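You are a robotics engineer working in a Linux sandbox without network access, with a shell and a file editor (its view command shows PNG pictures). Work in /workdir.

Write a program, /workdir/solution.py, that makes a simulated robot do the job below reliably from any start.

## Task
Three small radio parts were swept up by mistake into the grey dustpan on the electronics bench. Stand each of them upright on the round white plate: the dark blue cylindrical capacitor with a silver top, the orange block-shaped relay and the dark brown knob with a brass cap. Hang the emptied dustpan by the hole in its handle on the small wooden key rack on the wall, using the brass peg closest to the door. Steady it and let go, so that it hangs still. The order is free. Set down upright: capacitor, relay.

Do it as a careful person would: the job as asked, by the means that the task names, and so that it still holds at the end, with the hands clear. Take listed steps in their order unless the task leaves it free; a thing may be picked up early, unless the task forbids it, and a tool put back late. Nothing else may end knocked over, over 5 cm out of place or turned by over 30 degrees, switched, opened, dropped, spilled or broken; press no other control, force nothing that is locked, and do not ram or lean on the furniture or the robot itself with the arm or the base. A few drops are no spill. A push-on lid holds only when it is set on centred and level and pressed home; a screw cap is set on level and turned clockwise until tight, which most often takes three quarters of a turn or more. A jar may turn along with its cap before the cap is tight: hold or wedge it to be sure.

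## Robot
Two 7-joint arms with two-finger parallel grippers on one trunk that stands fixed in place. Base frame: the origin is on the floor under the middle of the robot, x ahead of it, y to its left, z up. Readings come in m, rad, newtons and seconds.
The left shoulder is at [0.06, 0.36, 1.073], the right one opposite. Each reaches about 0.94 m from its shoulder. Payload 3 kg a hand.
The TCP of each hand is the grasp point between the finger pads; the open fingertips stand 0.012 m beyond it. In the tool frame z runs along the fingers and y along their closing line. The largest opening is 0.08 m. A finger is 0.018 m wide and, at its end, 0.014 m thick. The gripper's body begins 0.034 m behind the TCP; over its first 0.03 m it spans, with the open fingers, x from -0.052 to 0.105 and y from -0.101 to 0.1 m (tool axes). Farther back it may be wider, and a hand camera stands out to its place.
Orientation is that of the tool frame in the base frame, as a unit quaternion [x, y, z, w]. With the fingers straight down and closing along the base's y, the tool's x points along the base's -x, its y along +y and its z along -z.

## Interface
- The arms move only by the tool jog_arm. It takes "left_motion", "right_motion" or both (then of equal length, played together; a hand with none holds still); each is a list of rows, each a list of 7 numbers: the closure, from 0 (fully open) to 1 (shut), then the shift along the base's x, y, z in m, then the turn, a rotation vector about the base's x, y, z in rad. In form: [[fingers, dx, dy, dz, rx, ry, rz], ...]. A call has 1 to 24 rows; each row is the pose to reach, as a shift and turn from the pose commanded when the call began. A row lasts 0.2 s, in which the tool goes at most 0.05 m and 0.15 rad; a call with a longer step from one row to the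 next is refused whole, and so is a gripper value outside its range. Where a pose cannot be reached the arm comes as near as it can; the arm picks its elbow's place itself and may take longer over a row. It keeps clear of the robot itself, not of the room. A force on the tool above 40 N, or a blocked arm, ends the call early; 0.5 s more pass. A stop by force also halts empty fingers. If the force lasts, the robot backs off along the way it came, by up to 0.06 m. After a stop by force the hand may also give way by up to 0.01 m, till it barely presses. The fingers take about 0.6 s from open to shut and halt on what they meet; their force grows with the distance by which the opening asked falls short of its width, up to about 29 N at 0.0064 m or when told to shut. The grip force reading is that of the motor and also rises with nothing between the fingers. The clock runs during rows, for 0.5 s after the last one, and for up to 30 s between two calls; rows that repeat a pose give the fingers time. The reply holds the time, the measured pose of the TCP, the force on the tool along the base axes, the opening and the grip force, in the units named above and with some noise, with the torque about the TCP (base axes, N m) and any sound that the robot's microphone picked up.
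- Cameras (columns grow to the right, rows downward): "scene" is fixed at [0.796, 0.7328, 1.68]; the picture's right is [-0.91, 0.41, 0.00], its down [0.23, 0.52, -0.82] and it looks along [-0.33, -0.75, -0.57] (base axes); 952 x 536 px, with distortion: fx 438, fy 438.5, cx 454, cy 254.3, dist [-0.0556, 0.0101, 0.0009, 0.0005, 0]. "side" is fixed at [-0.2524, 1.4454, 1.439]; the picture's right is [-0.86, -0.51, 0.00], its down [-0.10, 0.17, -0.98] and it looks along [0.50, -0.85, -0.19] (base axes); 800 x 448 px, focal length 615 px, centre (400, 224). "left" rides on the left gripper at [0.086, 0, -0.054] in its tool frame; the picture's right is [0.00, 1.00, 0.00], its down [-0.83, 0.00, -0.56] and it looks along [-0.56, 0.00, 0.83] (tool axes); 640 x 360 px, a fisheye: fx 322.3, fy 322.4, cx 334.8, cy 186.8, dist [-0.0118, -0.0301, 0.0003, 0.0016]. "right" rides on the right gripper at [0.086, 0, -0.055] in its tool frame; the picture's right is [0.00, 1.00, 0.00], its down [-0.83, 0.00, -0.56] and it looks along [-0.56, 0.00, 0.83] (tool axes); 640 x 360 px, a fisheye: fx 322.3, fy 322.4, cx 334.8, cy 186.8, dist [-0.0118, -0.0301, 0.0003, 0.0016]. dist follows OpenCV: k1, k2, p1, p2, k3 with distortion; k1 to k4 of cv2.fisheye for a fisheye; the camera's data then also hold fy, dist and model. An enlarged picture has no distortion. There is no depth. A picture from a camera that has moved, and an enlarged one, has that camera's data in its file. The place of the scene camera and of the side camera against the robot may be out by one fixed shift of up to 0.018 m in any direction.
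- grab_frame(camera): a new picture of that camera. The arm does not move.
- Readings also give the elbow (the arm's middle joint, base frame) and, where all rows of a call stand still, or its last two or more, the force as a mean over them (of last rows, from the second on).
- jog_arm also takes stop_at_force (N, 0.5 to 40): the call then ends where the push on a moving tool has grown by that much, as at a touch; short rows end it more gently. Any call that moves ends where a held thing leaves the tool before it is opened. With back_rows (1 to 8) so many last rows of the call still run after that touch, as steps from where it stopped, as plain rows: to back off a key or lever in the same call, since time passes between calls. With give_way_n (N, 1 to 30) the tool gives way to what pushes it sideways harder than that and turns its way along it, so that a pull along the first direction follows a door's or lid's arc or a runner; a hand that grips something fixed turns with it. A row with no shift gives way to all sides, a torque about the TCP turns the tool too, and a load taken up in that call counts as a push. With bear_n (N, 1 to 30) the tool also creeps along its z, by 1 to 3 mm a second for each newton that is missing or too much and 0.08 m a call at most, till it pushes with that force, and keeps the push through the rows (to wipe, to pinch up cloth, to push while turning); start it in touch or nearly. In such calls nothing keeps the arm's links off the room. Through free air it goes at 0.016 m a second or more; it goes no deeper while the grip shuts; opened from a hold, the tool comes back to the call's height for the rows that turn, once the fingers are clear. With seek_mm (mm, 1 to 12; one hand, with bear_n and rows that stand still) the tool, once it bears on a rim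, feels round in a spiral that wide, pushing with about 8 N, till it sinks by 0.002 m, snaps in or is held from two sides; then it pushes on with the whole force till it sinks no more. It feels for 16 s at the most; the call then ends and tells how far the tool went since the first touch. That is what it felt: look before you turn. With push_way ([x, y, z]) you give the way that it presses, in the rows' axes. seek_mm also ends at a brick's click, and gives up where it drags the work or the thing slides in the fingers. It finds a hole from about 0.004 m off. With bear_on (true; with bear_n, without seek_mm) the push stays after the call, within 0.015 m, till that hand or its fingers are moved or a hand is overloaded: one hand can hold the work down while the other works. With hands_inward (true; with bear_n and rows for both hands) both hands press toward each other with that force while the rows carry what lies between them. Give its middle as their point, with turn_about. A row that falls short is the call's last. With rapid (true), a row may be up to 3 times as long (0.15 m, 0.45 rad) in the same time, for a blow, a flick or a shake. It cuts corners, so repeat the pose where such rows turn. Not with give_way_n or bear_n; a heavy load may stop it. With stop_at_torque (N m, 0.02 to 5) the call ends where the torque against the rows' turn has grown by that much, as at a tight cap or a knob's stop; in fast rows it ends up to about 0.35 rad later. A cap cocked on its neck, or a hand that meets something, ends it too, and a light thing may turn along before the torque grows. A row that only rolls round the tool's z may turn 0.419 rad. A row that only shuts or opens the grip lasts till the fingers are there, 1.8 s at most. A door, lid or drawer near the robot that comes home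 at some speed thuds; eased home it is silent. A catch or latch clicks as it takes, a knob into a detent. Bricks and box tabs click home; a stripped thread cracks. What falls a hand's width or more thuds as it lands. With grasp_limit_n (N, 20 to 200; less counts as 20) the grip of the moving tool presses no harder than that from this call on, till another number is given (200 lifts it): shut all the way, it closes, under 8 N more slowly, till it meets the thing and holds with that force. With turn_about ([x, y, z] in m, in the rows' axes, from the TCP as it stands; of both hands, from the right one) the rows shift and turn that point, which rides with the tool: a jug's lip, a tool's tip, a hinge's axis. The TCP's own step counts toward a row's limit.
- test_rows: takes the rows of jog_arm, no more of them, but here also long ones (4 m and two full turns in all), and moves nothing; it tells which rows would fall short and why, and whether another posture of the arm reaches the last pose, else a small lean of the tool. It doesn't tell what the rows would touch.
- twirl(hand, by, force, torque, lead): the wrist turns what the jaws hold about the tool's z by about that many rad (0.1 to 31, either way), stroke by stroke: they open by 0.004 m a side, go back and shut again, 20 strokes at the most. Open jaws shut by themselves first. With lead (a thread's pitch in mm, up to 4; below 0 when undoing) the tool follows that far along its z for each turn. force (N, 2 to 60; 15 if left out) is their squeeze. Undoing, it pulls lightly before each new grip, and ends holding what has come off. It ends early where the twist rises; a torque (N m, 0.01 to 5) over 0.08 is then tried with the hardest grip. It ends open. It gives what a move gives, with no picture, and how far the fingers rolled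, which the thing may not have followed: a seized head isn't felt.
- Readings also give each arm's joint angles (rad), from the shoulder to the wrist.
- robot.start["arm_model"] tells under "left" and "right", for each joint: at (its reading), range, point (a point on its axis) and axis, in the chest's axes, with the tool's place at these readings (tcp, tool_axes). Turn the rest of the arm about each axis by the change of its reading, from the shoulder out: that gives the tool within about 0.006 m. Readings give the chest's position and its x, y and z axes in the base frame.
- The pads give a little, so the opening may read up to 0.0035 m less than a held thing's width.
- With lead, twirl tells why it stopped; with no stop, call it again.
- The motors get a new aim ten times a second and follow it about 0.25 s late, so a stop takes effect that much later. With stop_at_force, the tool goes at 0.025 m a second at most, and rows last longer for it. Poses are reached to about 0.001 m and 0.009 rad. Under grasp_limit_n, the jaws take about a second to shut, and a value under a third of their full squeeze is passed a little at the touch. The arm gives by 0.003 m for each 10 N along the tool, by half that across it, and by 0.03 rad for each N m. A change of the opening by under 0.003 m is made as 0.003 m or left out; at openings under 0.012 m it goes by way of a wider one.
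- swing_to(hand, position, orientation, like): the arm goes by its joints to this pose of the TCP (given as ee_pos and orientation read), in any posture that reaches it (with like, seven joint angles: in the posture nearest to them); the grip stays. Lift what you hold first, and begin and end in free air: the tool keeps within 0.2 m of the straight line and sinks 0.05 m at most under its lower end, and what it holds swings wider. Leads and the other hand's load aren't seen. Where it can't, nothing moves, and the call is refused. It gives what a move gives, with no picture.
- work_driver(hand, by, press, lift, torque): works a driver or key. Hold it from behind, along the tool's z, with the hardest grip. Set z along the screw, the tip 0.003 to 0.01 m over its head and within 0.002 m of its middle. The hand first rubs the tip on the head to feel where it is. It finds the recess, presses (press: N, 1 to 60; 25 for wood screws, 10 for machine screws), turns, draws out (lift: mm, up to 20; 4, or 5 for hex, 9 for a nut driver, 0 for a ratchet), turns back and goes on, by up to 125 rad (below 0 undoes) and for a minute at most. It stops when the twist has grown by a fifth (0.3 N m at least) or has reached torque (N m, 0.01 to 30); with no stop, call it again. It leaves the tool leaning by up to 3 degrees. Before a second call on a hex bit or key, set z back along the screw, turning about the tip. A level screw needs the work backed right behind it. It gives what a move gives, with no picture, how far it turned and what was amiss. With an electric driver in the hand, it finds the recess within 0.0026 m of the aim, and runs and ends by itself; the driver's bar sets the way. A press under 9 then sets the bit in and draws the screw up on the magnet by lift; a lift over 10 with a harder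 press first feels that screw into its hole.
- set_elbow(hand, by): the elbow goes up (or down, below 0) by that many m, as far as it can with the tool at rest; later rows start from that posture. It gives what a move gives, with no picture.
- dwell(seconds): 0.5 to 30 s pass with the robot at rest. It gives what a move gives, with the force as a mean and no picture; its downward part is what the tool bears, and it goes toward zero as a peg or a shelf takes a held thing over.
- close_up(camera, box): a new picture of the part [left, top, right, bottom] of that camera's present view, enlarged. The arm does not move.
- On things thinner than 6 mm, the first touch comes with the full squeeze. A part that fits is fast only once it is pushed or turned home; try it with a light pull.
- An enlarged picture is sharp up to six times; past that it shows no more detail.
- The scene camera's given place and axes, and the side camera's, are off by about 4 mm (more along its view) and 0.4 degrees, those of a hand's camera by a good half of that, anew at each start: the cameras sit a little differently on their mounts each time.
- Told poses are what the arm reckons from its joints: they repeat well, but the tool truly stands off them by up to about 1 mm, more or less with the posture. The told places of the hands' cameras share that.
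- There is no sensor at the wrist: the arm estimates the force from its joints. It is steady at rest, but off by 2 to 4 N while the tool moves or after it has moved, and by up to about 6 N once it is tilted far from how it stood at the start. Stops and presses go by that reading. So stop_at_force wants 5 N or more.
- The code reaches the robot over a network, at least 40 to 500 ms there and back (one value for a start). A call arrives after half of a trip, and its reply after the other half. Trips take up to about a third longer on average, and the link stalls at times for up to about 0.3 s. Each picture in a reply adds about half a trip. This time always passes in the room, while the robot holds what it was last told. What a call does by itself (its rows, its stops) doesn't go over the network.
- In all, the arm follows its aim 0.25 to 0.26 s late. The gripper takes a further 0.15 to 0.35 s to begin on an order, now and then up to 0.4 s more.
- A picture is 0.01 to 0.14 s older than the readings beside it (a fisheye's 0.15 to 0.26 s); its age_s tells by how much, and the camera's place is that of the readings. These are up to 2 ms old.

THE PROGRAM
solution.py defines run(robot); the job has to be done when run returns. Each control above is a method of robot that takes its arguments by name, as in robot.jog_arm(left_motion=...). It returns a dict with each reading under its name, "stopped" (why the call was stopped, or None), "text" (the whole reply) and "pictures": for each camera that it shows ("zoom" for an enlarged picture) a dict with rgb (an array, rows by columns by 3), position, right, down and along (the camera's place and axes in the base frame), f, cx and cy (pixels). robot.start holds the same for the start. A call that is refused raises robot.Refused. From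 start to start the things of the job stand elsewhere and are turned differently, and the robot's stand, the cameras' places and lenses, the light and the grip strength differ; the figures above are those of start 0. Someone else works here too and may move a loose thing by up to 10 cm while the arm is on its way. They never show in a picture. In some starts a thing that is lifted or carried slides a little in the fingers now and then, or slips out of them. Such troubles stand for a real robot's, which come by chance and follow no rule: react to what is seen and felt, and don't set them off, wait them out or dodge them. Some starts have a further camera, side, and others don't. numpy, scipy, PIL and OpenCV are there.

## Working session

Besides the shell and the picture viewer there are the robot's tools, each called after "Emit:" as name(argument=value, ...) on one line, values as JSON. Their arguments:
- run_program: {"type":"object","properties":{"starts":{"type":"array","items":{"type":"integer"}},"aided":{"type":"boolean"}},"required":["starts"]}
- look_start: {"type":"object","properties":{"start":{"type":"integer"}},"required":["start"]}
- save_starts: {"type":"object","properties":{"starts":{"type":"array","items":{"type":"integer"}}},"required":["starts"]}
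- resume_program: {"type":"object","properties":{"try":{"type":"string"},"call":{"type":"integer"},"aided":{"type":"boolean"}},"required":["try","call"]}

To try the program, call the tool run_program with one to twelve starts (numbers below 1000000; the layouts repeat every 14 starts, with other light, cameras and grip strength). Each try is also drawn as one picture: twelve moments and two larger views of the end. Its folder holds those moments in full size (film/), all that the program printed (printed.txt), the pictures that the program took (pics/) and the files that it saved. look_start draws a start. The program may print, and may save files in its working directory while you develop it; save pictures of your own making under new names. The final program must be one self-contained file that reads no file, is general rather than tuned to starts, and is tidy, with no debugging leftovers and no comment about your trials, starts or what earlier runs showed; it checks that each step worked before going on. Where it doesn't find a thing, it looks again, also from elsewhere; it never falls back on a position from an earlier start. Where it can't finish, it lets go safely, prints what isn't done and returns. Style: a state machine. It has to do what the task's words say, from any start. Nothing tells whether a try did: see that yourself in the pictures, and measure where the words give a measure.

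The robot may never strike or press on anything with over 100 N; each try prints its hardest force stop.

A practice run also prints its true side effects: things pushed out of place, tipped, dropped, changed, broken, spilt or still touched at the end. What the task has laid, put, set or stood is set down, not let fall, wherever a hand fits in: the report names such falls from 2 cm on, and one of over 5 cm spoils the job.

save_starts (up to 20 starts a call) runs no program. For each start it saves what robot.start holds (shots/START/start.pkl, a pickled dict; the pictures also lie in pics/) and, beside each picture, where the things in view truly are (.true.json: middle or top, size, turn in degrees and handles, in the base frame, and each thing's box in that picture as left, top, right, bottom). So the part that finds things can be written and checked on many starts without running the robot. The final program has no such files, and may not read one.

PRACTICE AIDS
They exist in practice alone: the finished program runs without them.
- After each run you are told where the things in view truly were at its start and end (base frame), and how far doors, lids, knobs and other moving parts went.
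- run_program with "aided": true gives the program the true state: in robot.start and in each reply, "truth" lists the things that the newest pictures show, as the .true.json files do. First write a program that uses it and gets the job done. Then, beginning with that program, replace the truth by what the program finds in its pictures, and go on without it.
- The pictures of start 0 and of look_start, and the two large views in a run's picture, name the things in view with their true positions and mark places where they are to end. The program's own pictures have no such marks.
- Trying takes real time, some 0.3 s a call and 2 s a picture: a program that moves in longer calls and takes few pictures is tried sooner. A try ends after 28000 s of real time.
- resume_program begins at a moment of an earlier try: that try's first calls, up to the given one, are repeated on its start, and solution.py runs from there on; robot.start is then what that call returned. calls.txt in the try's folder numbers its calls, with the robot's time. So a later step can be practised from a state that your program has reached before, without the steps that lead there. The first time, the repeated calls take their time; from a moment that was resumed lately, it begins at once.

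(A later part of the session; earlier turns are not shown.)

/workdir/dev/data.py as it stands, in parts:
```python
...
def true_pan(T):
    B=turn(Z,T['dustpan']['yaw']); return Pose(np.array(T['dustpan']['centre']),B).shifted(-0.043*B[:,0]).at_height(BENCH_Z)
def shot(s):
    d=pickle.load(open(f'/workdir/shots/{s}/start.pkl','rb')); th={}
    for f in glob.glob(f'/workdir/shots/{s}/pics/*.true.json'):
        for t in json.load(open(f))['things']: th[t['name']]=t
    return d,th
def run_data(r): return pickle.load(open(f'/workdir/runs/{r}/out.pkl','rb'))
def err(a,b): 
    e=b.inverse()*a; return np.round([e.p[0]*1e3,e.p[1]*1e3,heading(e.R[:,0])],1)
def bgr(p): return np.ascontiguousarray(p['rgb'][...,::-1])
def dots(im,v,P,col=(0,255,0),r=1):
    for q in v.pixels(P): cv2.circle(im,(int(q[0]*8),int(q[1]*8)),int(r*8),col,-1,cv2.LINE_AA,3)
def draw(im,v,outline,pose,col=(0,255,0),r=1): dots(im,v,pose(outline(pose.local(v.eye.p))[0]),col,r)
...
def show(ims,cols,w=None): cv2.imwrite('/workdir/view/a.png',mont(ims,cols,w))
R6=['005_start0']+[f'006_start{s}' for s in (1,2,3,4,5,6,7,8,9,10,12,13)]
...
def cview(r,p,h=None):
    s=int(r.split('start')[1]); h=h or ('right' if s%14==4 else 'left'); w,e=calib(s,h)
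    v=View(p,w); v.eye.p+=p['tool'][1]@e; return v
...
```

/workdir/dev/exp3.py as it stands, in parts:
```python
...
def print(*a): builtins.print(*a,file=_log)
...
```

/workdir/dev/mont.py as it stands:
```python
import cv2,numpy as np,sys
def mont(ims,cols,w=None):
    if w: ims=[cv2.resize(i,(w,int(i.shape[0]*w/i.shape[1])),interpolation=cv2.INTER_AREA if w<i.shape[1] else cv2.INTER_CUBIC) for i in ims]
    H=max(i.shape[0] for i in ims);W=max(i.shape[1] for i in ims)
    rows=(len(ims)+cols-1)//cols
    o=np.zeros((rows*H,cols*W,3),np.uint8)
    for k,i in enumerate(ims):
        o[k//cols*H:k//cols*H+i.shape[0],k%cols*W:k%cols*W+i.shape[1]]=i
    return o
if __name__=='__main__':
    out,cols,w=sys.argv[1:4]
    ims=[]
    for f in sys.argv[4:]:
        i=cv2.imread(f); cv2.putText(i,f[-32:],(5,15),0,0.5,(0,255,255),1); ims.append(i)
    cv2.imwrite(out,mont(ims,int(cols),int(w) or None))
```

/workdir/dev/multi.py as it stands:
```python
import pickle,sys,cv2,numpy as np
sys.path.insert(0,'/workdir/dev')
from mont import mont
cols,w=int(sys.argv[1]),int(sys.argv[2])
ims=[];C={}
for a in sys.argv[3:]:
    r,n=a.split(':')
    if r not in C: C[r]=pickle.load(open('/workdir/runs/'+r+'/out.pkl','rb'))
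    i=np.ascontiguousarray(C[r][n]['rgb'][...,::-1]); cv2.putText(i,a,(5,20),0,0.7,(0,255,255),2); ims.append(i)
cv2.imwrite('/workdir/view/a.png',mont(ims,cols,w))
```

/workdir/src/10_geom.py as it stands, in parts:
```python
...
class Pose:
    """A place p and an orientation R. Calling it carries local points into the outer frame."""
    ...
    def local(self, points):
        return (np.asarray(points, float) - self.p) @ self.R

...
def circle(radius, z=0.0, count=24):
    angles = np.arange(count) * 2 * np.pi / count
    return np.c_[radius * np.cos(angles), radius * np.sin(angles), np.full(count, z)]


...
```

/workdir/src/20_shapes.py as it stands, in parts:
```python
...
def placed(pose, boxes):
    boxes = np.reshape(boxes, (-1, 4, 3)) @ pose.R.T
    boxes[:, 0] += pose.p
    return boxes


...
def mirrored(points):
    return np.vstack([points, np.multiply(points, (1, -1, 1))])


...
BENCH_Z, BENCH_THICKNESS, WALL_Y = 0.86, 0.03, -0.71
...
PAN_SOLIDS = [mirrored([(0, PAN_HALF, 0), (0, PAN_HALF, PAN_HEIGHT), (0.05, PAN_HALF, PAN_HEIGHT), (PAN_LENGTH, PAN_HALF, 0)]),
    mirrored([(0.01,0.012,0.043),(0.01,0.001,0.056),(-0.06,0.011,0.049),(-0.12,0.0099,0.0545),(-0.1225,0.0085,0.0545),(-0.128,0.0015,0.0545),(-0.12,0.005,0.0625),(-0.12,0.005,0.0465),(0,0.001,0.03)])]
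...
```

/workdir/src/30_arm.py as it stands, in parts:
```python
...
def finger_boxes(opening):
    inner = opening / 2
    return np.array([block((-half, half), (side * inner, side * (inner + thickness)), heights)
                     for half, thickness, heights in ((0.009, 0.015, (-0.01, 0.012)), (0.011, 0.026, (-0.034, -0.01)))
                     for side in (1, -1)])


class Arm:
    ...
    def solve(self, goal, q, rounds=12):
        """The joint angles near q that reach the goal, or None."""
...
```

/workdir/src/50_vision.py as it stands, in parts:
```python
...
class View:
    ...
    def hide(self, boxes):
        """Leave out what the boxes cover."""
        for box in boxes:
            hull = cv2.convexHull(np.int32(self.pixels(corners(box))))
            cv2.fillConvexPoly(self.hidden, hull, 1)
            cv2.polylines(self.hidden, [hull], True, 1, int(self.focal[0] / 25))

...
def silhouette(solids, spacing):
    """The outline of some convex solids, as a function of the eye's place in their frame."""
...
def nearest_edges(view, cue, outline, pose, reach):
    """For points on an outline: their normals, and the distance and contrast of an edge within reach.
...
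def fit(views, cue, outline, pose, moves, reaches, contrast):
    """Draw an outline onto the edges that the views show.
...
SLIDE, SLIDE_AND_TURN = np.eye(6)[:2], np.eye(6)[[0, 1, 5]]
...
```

View /workdir/view/a.png

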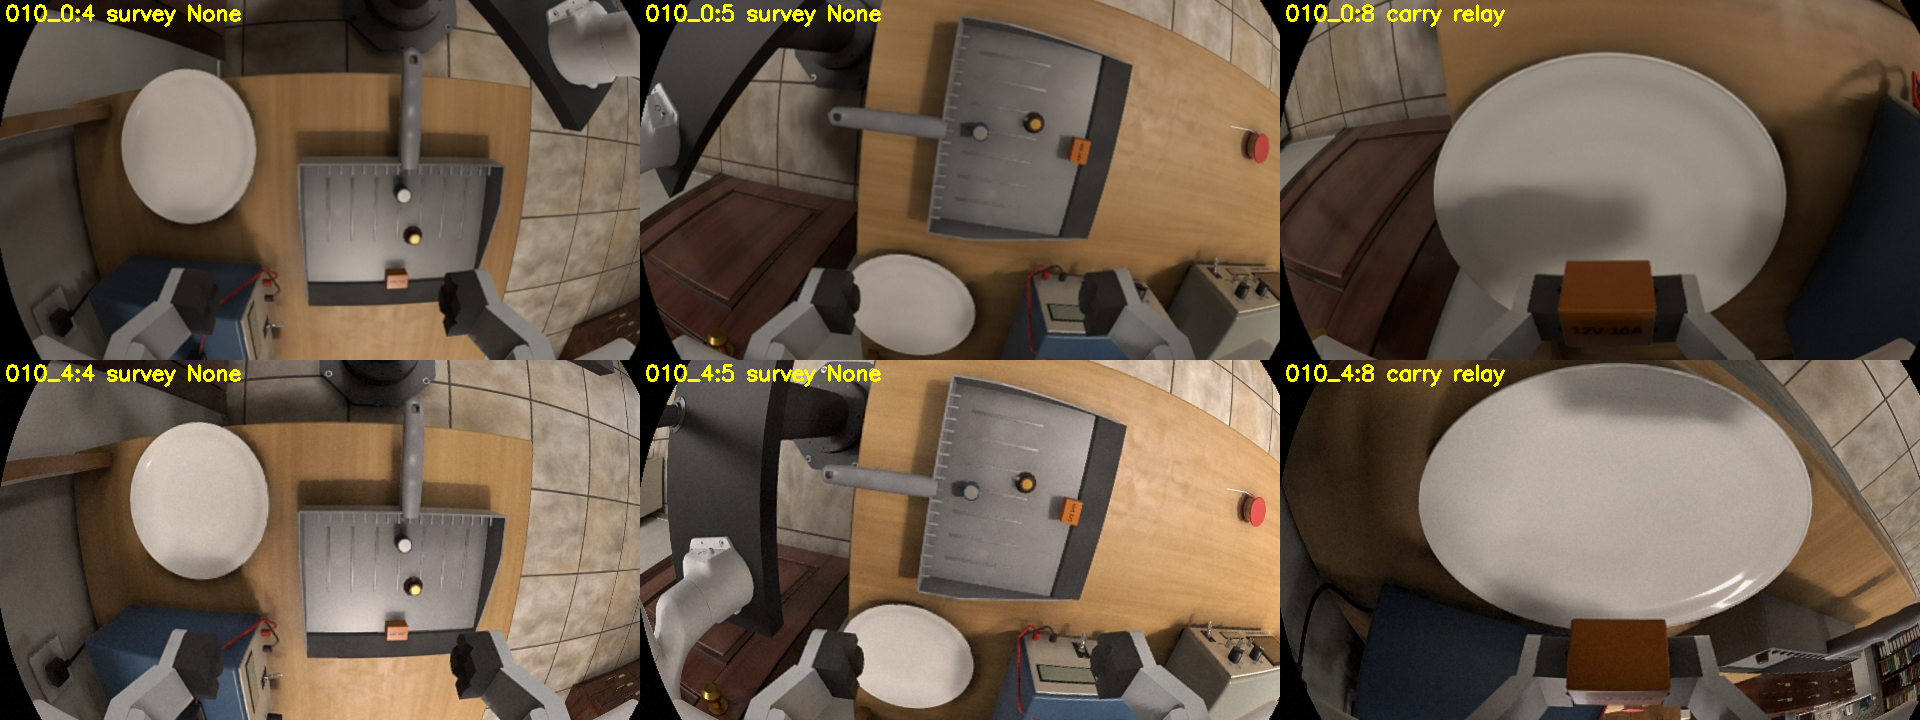

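```bash
cd /workdir && python dev/multi.py 3 640 006_start2:rack0 006_start2:rack1 006_start2:held0 006_start2:held2 006_start2:held3 006_start2:held4 006_start3:held1 006_start3:held3 006_start2:rel2
```

```text
(no output)
```

View /workdir/view/a.png

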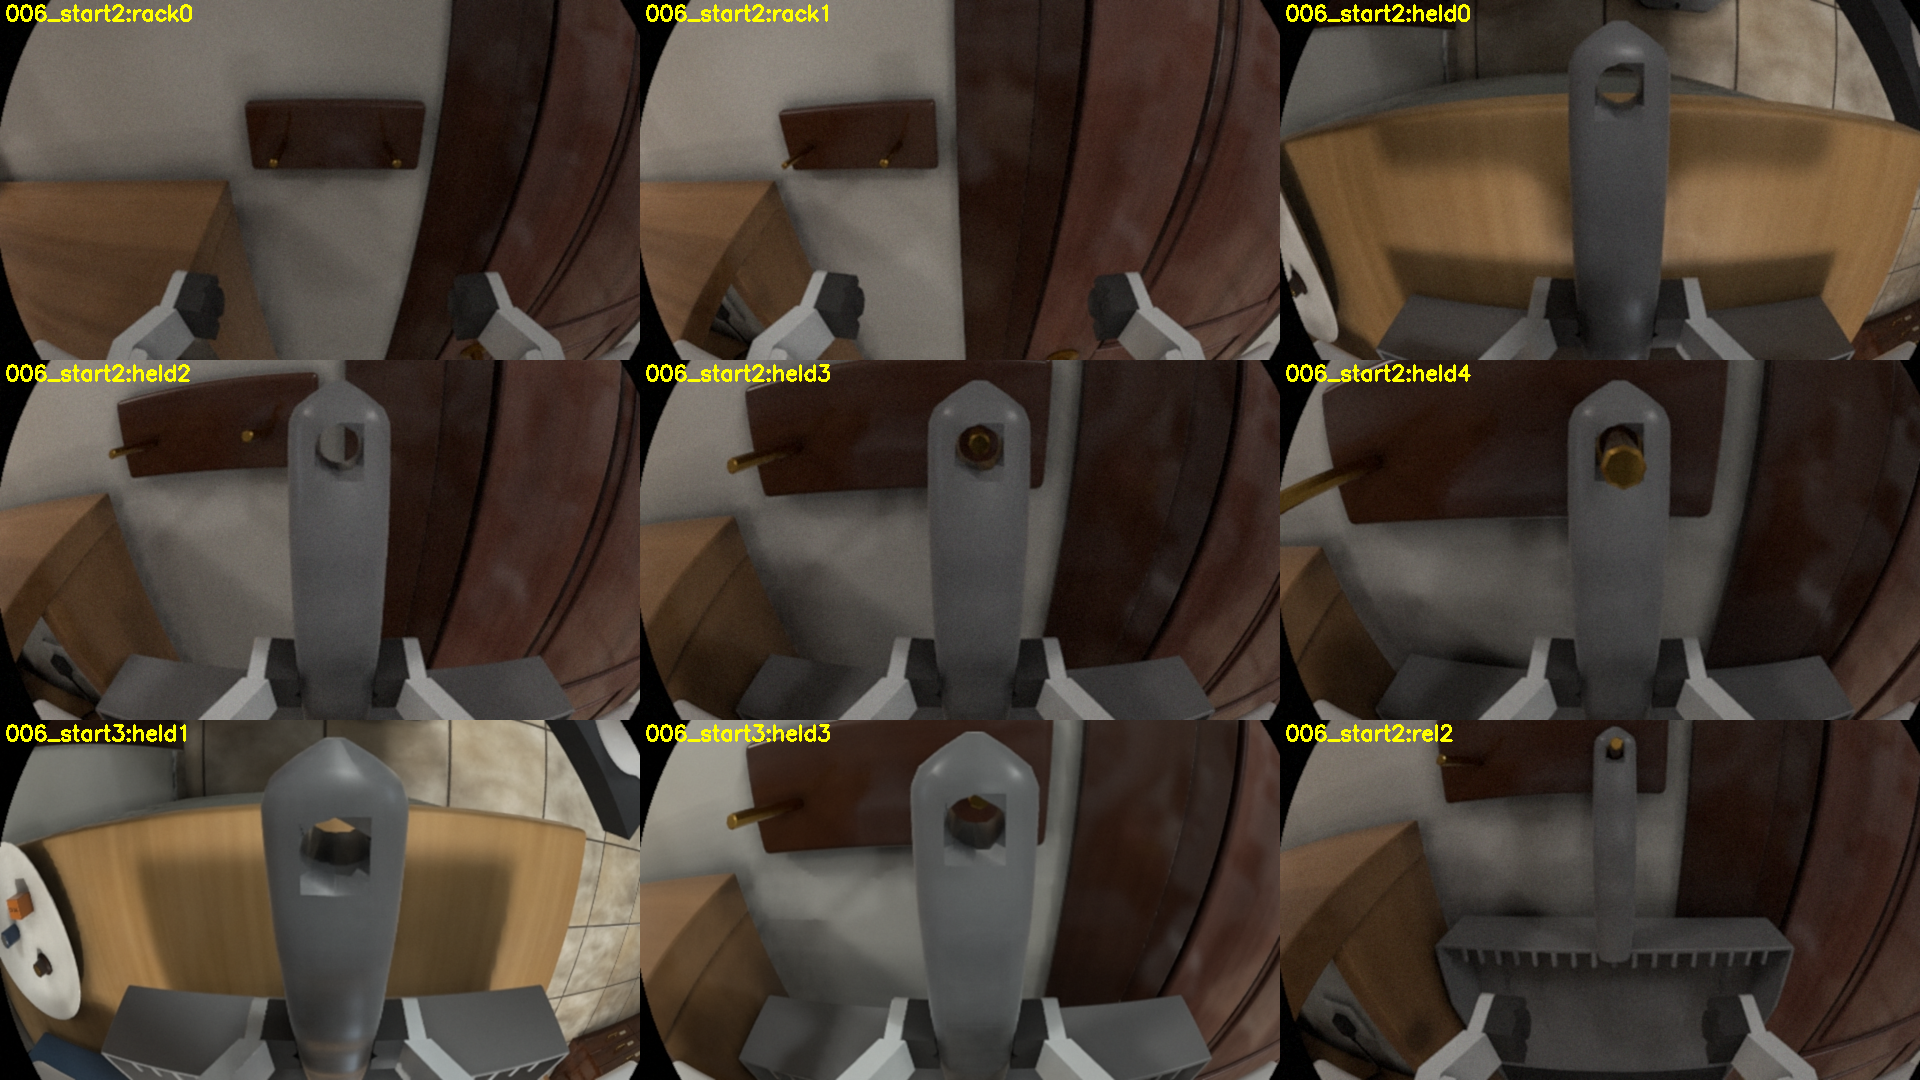

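```bash
cd /workdir && python - <<'E'
import sys; sys.path.insert(0,'dev')
from data import *
d=run_data('004_start0'); print({k:(p['rgb'].shape, 'tool' in p) for k,p in d.items()})
E
python dev/multi.py 4 480 004_start0:h1 004_start0:h2 004_start0:h3 004_start0:h4 004_start0:h5 004_start0:p1 004_start0:g1 004_start0:g2
```

```text
{'h1': ((640, 640, 3), True), 'h2': ((640, 640, 3), True), 'h3': ((640, 640, 3), True), 'h4': ((640, 640, 3), True), 'h4f': ((360, 640, 3), True), 'h5': ((640, 640, 3), True), 'h5f': ((360, 640, 3), True), 'p1': ((640, 640, 3), True), 'p1f': ((360, 640, 3), True), 'g1': ((640, 640, 3), True), 'g1f': ((360, 640, 3), True), 'g2': ((640, 640, 3), True), 'g2f': ((360, 640, 3), True), 'g3': ((640, 640, 3), True), 'g3f': ((360, 640, 3), True), 'g4': ((640, 640, 3), True), 'g4f': ((360, 640, 3), True)}
```

View /workdir/view/a.png

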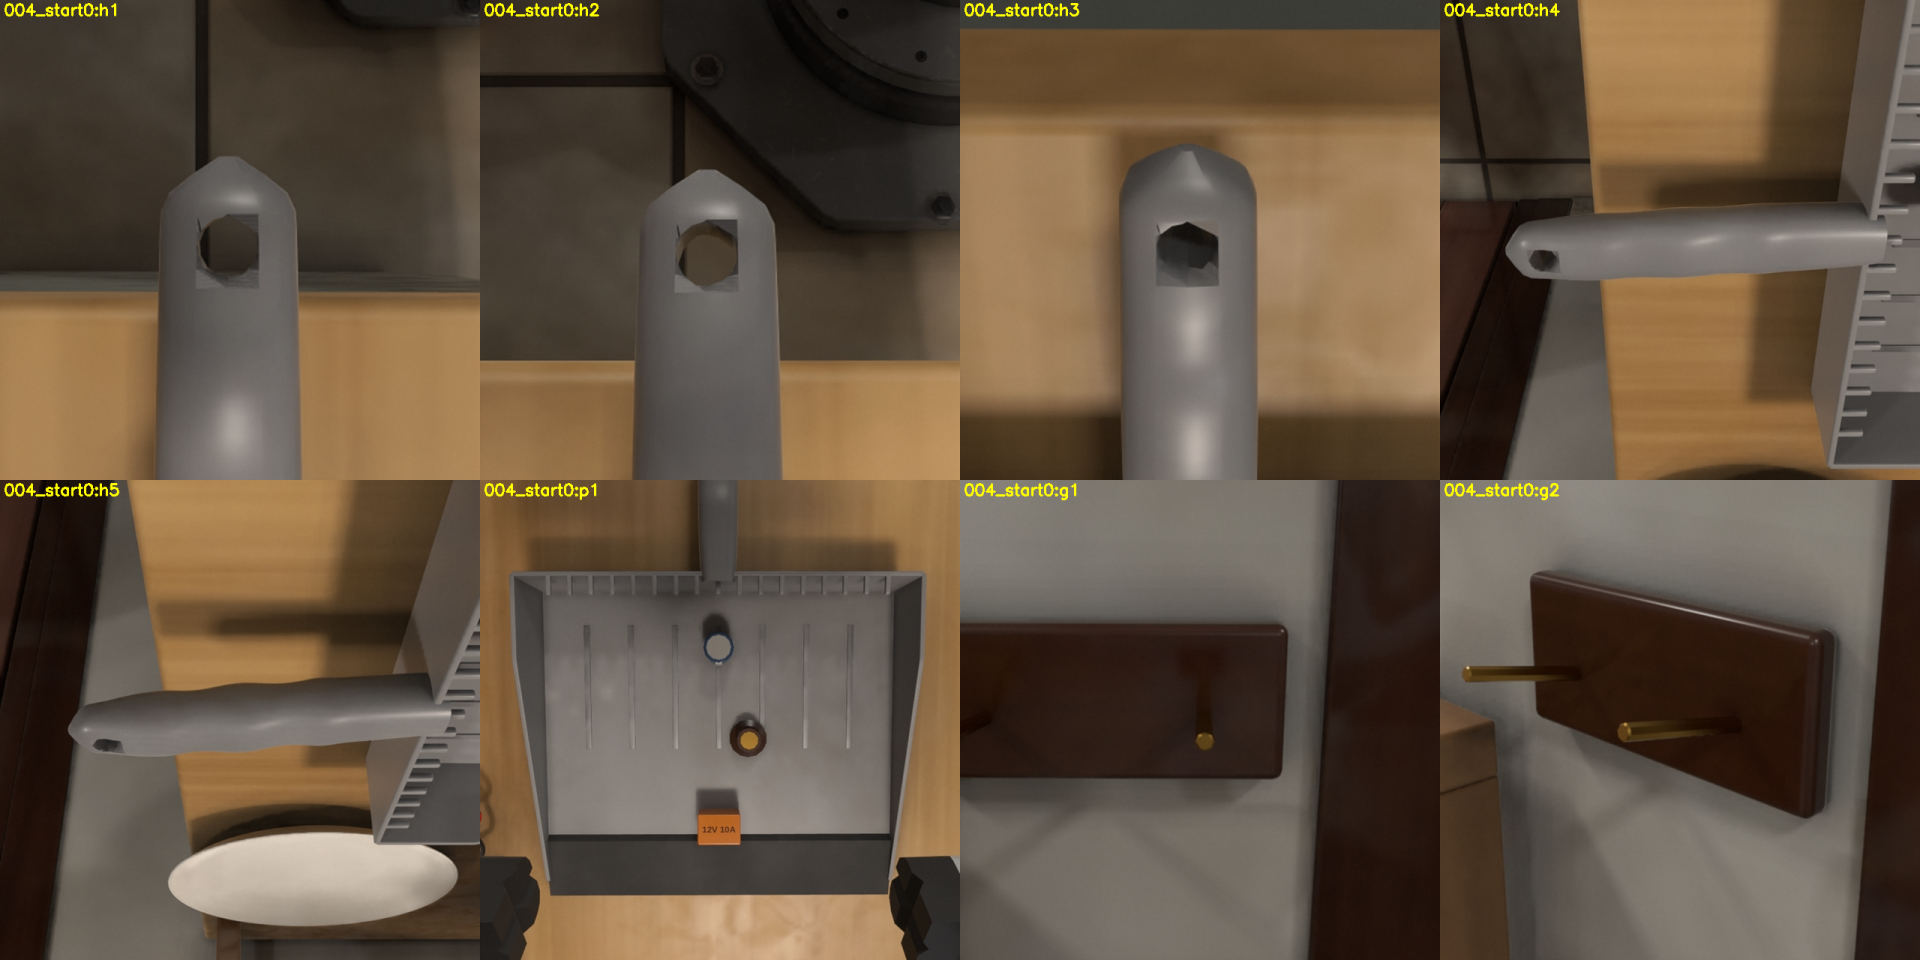

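```bash
cd /workdir && cat > dev/t7.py <<'E'
from data import *
from scipy.optimize import least_squares
def handle(st):
    return np.vstack([circle(1,count=16)[:,[2,0,1]]*(0,w,t)+(x,0,z) for x,z,w,t in st])
ST=[(0.009,0.042,0.0105,0.0135),(-0.06,0.049,0.011,0.0135),(-0.1,0.053,0.0104,0.0115),(-0.119,0.0548,0.0099,0.0088),(-0.1225,0.055,0.0085,0.0075),(-0.128,0.0555,0.0015,0.0012)]
sol=[PAN_SOLIDS[0],handle(ST)]
ol=silhouette(sol,0.002)
r='004_start0'; d=run_data(r); _,T=shot(0)
ks=['h1','h2','h3','h4','h5','h4f','p1']
vs=[cview(r,d[k],'left') for k in ks]
pan=true_pan(T)
pan2,s=fit(vs[-1:],tone,ol,pan,SLIDE_AND_TURN,(0.003,0.002,0.002),0.25); print(err(pan2,pan),s)
ims=[]
for k,v in zip(ks[:5]+ks[-1:],vs[:5]+vs[-1:]):
    im=bgr(d[k]); draw(im,v,ol,pan2,r=1.5)
    for z in (0.008,-0.008): dots(im,v,pan2(circle(0.0045,z)+(-0.114,0,0.0545)),(0,0,255) if z>0 else (255,0,0),1.5)
    ims.append(im)
show(ims,3,640)
E
cd dev && python t7.py
```

```text
[-0.3 -0.2  0.1] 0.5468468510175999
```

View /workdir/view/a.png

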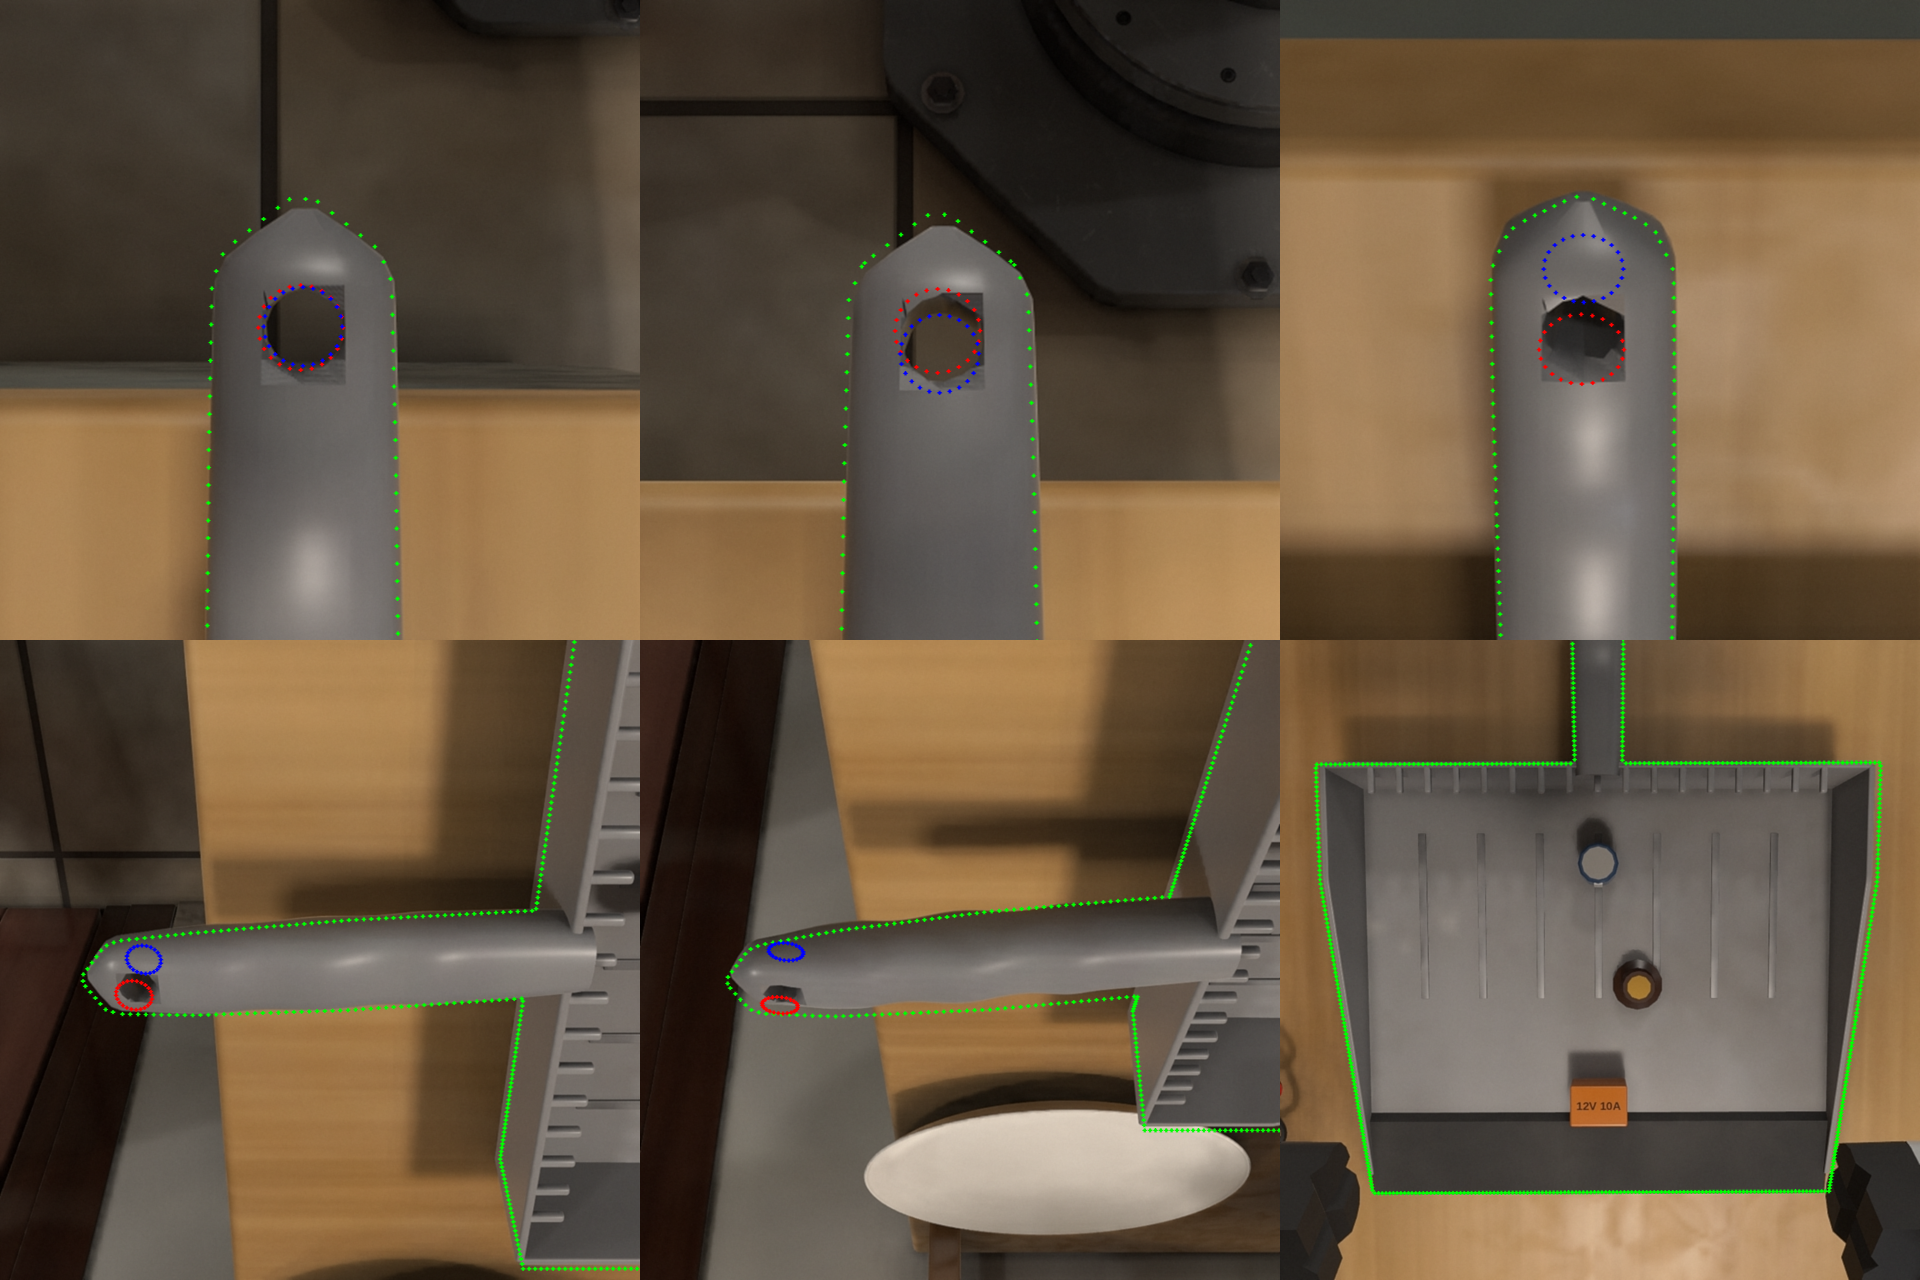

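```bash
cd /workdir && cat > dev/t7.py <<'E'
from data import *
def handle(st):
    return np.vstack([circle(1,count=16)[:,[2,0,1]]*(0,w,t)+(x,0,z) for x,z,w,t in st])
def model(a):
    z0,sl,w0,t0,w1,t1,w2,t2,x3,w3,t3,x4,w4,x5,w5=a
    st=[(9,w0,t0),(-60,w1,t1),(-100,w2,t2),(x3,w3,t3),(x4,w4,w4*t3/w3),(x5,w5,w5)]
    return [(x/1e3,(z0-sl*(x+114)/100)/1e3,w/1e3,t/1e3) for x,w,t in st]
a=np.array([53,9,10.5,13,11,13,10.4,11,-119,9.8,8.8,-122,8.5,-127,1.5])
sets=[]
r='004_start0'; d=run_data(r); _,T=shot(0)
ks=['h1','h2','h3','h4','h5','p1']
vs0=[cview(r,d[k],'left') for k in ks]; sets.append([vs0,true_pan(T)]); d0=d
for r in R6:
    d=run_data(r)
    if 'pre' in d:
        vs=[]
        for k in ('handle','handlez','pre'):
            v=cview(r,d[k],'right'); v.hide(placed(Pose(*d[k]['tool']),finger_boxes(0.056))); vs.append(v)
        sets.append([vs,true_pan(d['pre']['truth'])])
for it in range(6):
    reach=0.002 if it<3 else 0.001
    H=handle(model(a)); ol=silhouette([PAN_SOLIDS[0],H],0.0015)
    J=[];b=[];W=[]
    dH=[(handle(model(a+0.1*e))-H)/0.1 for e in np.eye(len(a))]
    for n,S in enumerate(sets):
        S[1],s=fit(S[0],tone,ol,S[1],np.eye(6)[[0,1,2,5]],(0.003,0.002,0.0015),0.25)
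        if it==5: print(round(s,2),round((S[1].p[2]-BENCH_Z)*1e3,1),end=' | ')
        for v in S[0]:
            P,N,o,f=nearest_edges(v,tone,ol,S[1],reach); L=S[1].local(P); Nl=N@S[1].R
            m=(L[:,0]<-0.005)&(f>0.15)
            xs=H[::16,0]
            for l,nl,oo in zip(L[m],Nl[m],o[m]):
                k=(H@nl).reshape(-1,16).argmax(1)+16*np.arange(6)
                J.append([np.interp(l[0],xs[::-1],(dh[k]@nl)[::-1]) for dh in dH]); b.append(oo); W.append(3 if n==0 else 1)
    J=np.array(J)*1e3;b=np.array(b)*1e3;W=np.array(W); x=np.zeros(len(a))
    for _ in range(5):
        w=W/(1+((b-J@x)/0.5)**2)**2; x=np.linalg.solve((J.T*w)@J+np.eye(len(a)),(J.T*w)@b)
    a=a+x; print(np.round(a,2),np.median(abs(b)))
ims=[]
ol=silhouette([PAN_SOLIDS[0],handle(model(a))],0.0015)
for k,v in zip(ks,vs0):
    im=bgr(d0[k]); draw(im,v,ol,sets[0][1],r=1.5)
    for z in (0.008,-0.008): dots(im,v,sets[0][1](circle(0.0045,z)+(-0.1135,0,a[0]/1e3)),(0,0,255) if z>0 else (255,0,0),1.5)
    ims.append(im[150:490,:])
show(ims[:5],3,640)
E
cd dev && python t7.py
```

```text
[  53.47    9.     11.48   12.72   11.68   12.59   10.53   11.18 -118.47   10.21    7.22 -122.29    8.3  -127.25    1.59] 0.5
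[  53.78    8.7    11.83   12.62   11.76   12.18   10.45   11.63 -118.48   10.38    6.63 -122.39    8.39 -127.35    1.6 ] 0.16666666666666674
[  53.89    8.38   11.93   12.11   11.76   12.13   10.28   11.87 -118.58   10.39    6.39 -122.48    8.43 -127.43    1.61] 0.16666666666666674
[  53.99    8.39   11.89   11.98   11.78   12.12   10.13   11.96 -118.62   10.39    6.36 -122.48    8.44 -127.45    1.62] 0.16666666666666652
[  54.07    8.42   11.88   11.94   11.79   12.14    9.98   12.01 -118.6    10.4     6.28 -122.47    8.46 -127.47    1.6 ] 0.16666666666666652
0.23 -2.2 | 0.34 -3.1 | 0.39 -3.5 | 0.38 -4.7 | 0.38 -3.2 | 0.38 -3.5 | 0.37 -3.9 | 0.38 -4.7 | 0.37 -3.4 | 0.36 -5.4 | 0.36 -2.7 | 0.39 -4.6 | [  54.11    8.39   11.87   11.94   11.79   12.14    9.81   12.1  -118.55   10.4     6.26 -122.47    8.49 -127.48    1.58] 0.16666666666666652
```

View /workdir/view/a.png

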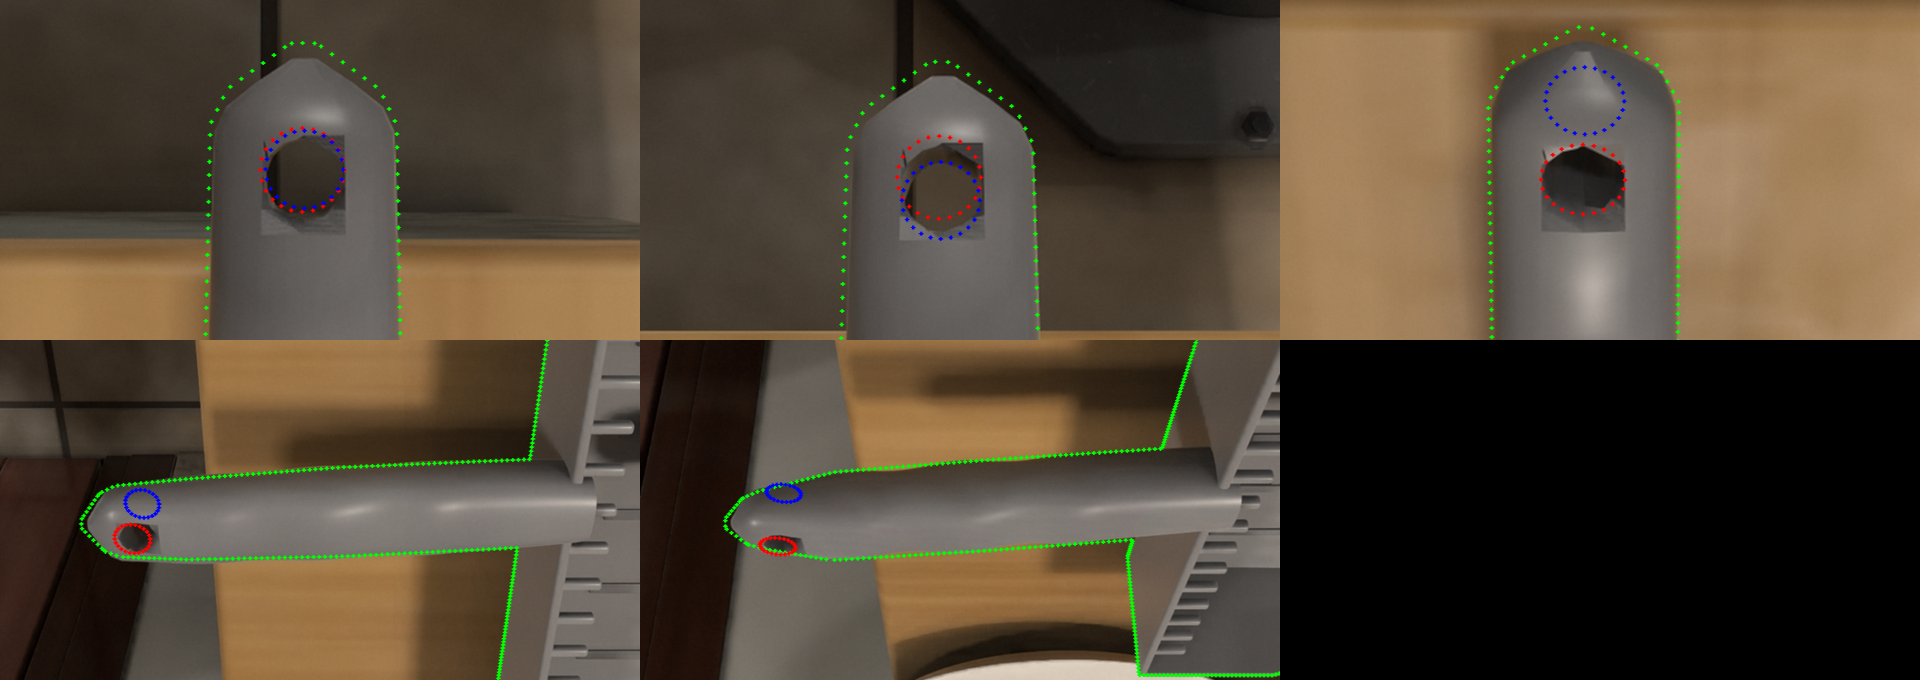

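```bash
cd /workdir && cat > dev/t7.py <<'E'
from data import *
def handle(st):
    return np.vstack([circle(1,count=16)[:,[2,0,1]]*(0,w,t)+(x,0,z) for x,z,w,t in st])
def model(a):
    z0,sl,w0,t0,w1,t1,w2,t2,x3,w3,t3,x4,w4,x5,w5,xb,yb,yt,zt=a
    st=[(9,w0,t0),(-60,w1,t1),(-100,w2,t2),(x3,w3,t3),(x4,w4,w4*t3/w3),(x5,w5,w5)]
    return [mirrored(np.array([(xb,yb,0),(0,yt,zt),(50,yt,zt),(214,yb,0)])/1e3),handle([(x/1e3,(z0-sl*(x+114)/100)/1e3,w/1e3,t/1e3) for x,w,t in st])]
a=np.array([52.5,8.5,11.5,12,11.3,12,10.3,11.5,-118,9.9,7,-121.5,8.3,-126.5,1.5,0,122.5,122.5,50])
sets=[]
r='004_start0'; d=run_data(r); _,T=shot(0)
ks=['h1','h2','h3','h4','h5','p1']
vs0=[cview(r,d[k],'left') for k in ks]; sets.append([vs0,true_pan(T)]); d0=d
for r in R6:
    d=run_data(r)
    if 'pre' in d:
        vs=[]
        for k in ('handle','handlez','pre'):
            v=cview(r,d[k],'right'); v.hide(placed(Pose(*d[k]['tool']),finger_boxes(0.056))); vs.append(v)
        sets.append([vs,true_pan(d['pre']['truth'])]); dl=d
for S in sets: S.append(S[1])
for it in range(5):
    reach=0.003 if it<2 else 0.0015
    M=model(a); H=M[1]; ol=silhouette(M,0.0015)
    dM=[[(p-q)/0.1 for p,q in zip(model(a+0.1*e),M)] for e in np.eye(len(a))]
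    J=[];b=[];W=[]
    for n,S in enumerate(sets):
        if it>0: S[1],s=fit(S[0],tone,ol,S[1],SLIDE_AND_TURN,(0.003,0.002,0.0015),0.25)
        if it==4: print(round(s,2),err(S[1],S[2]),end=' | ')
        for v in S[0]:
            P,N,o,f=nearest_edges(v,tone,ol,S[1],reach); L=S[1].local(P); Nl=N@S[1].R
            m=(f>0.15)
            xs=H[::16,0]
            for l,nl,oo in zip(L[m],Nl[m],o[m]):
                if l[0]<-0.008:
                    k=(H@nl).reshape(-1,16).argmax(1)+16*np.arange(6)
                    J.append([np.interp(l[0],xs[::-1],(dh[1][k]@nl)[::-1]) for dh in dM])
                elif abs(l[1])>0.02:
                    k=np.argsort(-(M[0]@nl))[:2]; dd=np.linalg.norm(M[0][k]-l,axis=1); ww=dd[::-1]/dd.sum()
                    J.append([ww@(dh[0][k]@nl) for dh in dM])
                else: continue
                b.append(oo); W.append(3 if n==0 else 1)
    J=np.array(J)*1e3;b=np.array(b)*1e3;W=np.array(W); x=np.zeros(len(a))
    for _ in range(5):
        w=W/(1+((b-J@x)/0.8)**2)**2; x=np.linalg.solve((J.T*w)@J+np.eye(len(a)),(J.T*w)@b)
    a=a+x; print(np.round(a,1),np.median(abs(b)))
ims=[]
ol=silhouette(model(a),0.0015)
for p,v,pose in [(d0[k],v,sets[0][1]) for k,v in zip(ks[:5],vs0)]+[(dl['pre'],sets[-1][0][2],sets[-1][1])]:
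    im=bgr(p); draw(im,v,ol,pose,r=1)
    for z in (0.007,-0.007): dots(im,v,pose(circle(0.0045,z)+(-0.113,0,a[0]/1e3)),(0,0,255) if z>0 else (255,0,0),1.5)
    ims.append(im[140:500,:] if len(im)>400 else im)
show(ims,3,640)
E
cd dev && python t7.py
```

```text
[  52.     8.2   11.8   11.9   11.6   12.    10.5   11.8 -118.    10.2    7.9 -122.2    8.8 -127.2    2.    -2.   121.   121.6   49. ] 1.0
[  52.1    8.6   11.8   12.1   11.7   12.1   10.3   11.9 -118.    10.3    8.5 -122.1    8.7 -127.     2.    -2.1  120.3  121.7   48.2] 0.2500000000000002
[  52.1    8.8   11.8   11.9   11.7   12.1   10.2   11.9 -118.1   10.2    8.9 -122.     8.7 -127.     1.9   -2.1  120.3  121.5   47.8] 0.25
[  52.1    8.9   11.8   11.9   11.7   12.1   10.    11.9 -118.1   10.2    9.1 -121.9    8.7 -126.9    2.    -2.1  120.4  121.4   47.7] 0.25
0.23 [-0.5 -1.  -0.5] | 0.35 [ 0.3 -0.2 -0.2] | 0.39 [ 0.  -0.4 -0.2] | 0.38 [-0.5  0.8 -0.2] | 0.4 [-0.2 -1.  -0.1] | 0.39 [0.3 0.1 0. ] | 0.41 [-0.5 -0.4 -0.1] | 0.4 [-1.1  0.8  0.1] | 0.39 [-0.3 -1.3 -0.1] | 0.35 [-1.6 -0.4  0.3] | 0.36 [ 0.8  0.  -0.4] | 0.38 [-0.7  0.   0. ] | [  52.1    8.9   11.8   11.9   11.7   12.2    9.9   11.9 -118.    10.2    9.  -121.9    8.7 -126.9    2.    -2.1  120.4  121.3   47.6] 0.25
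```

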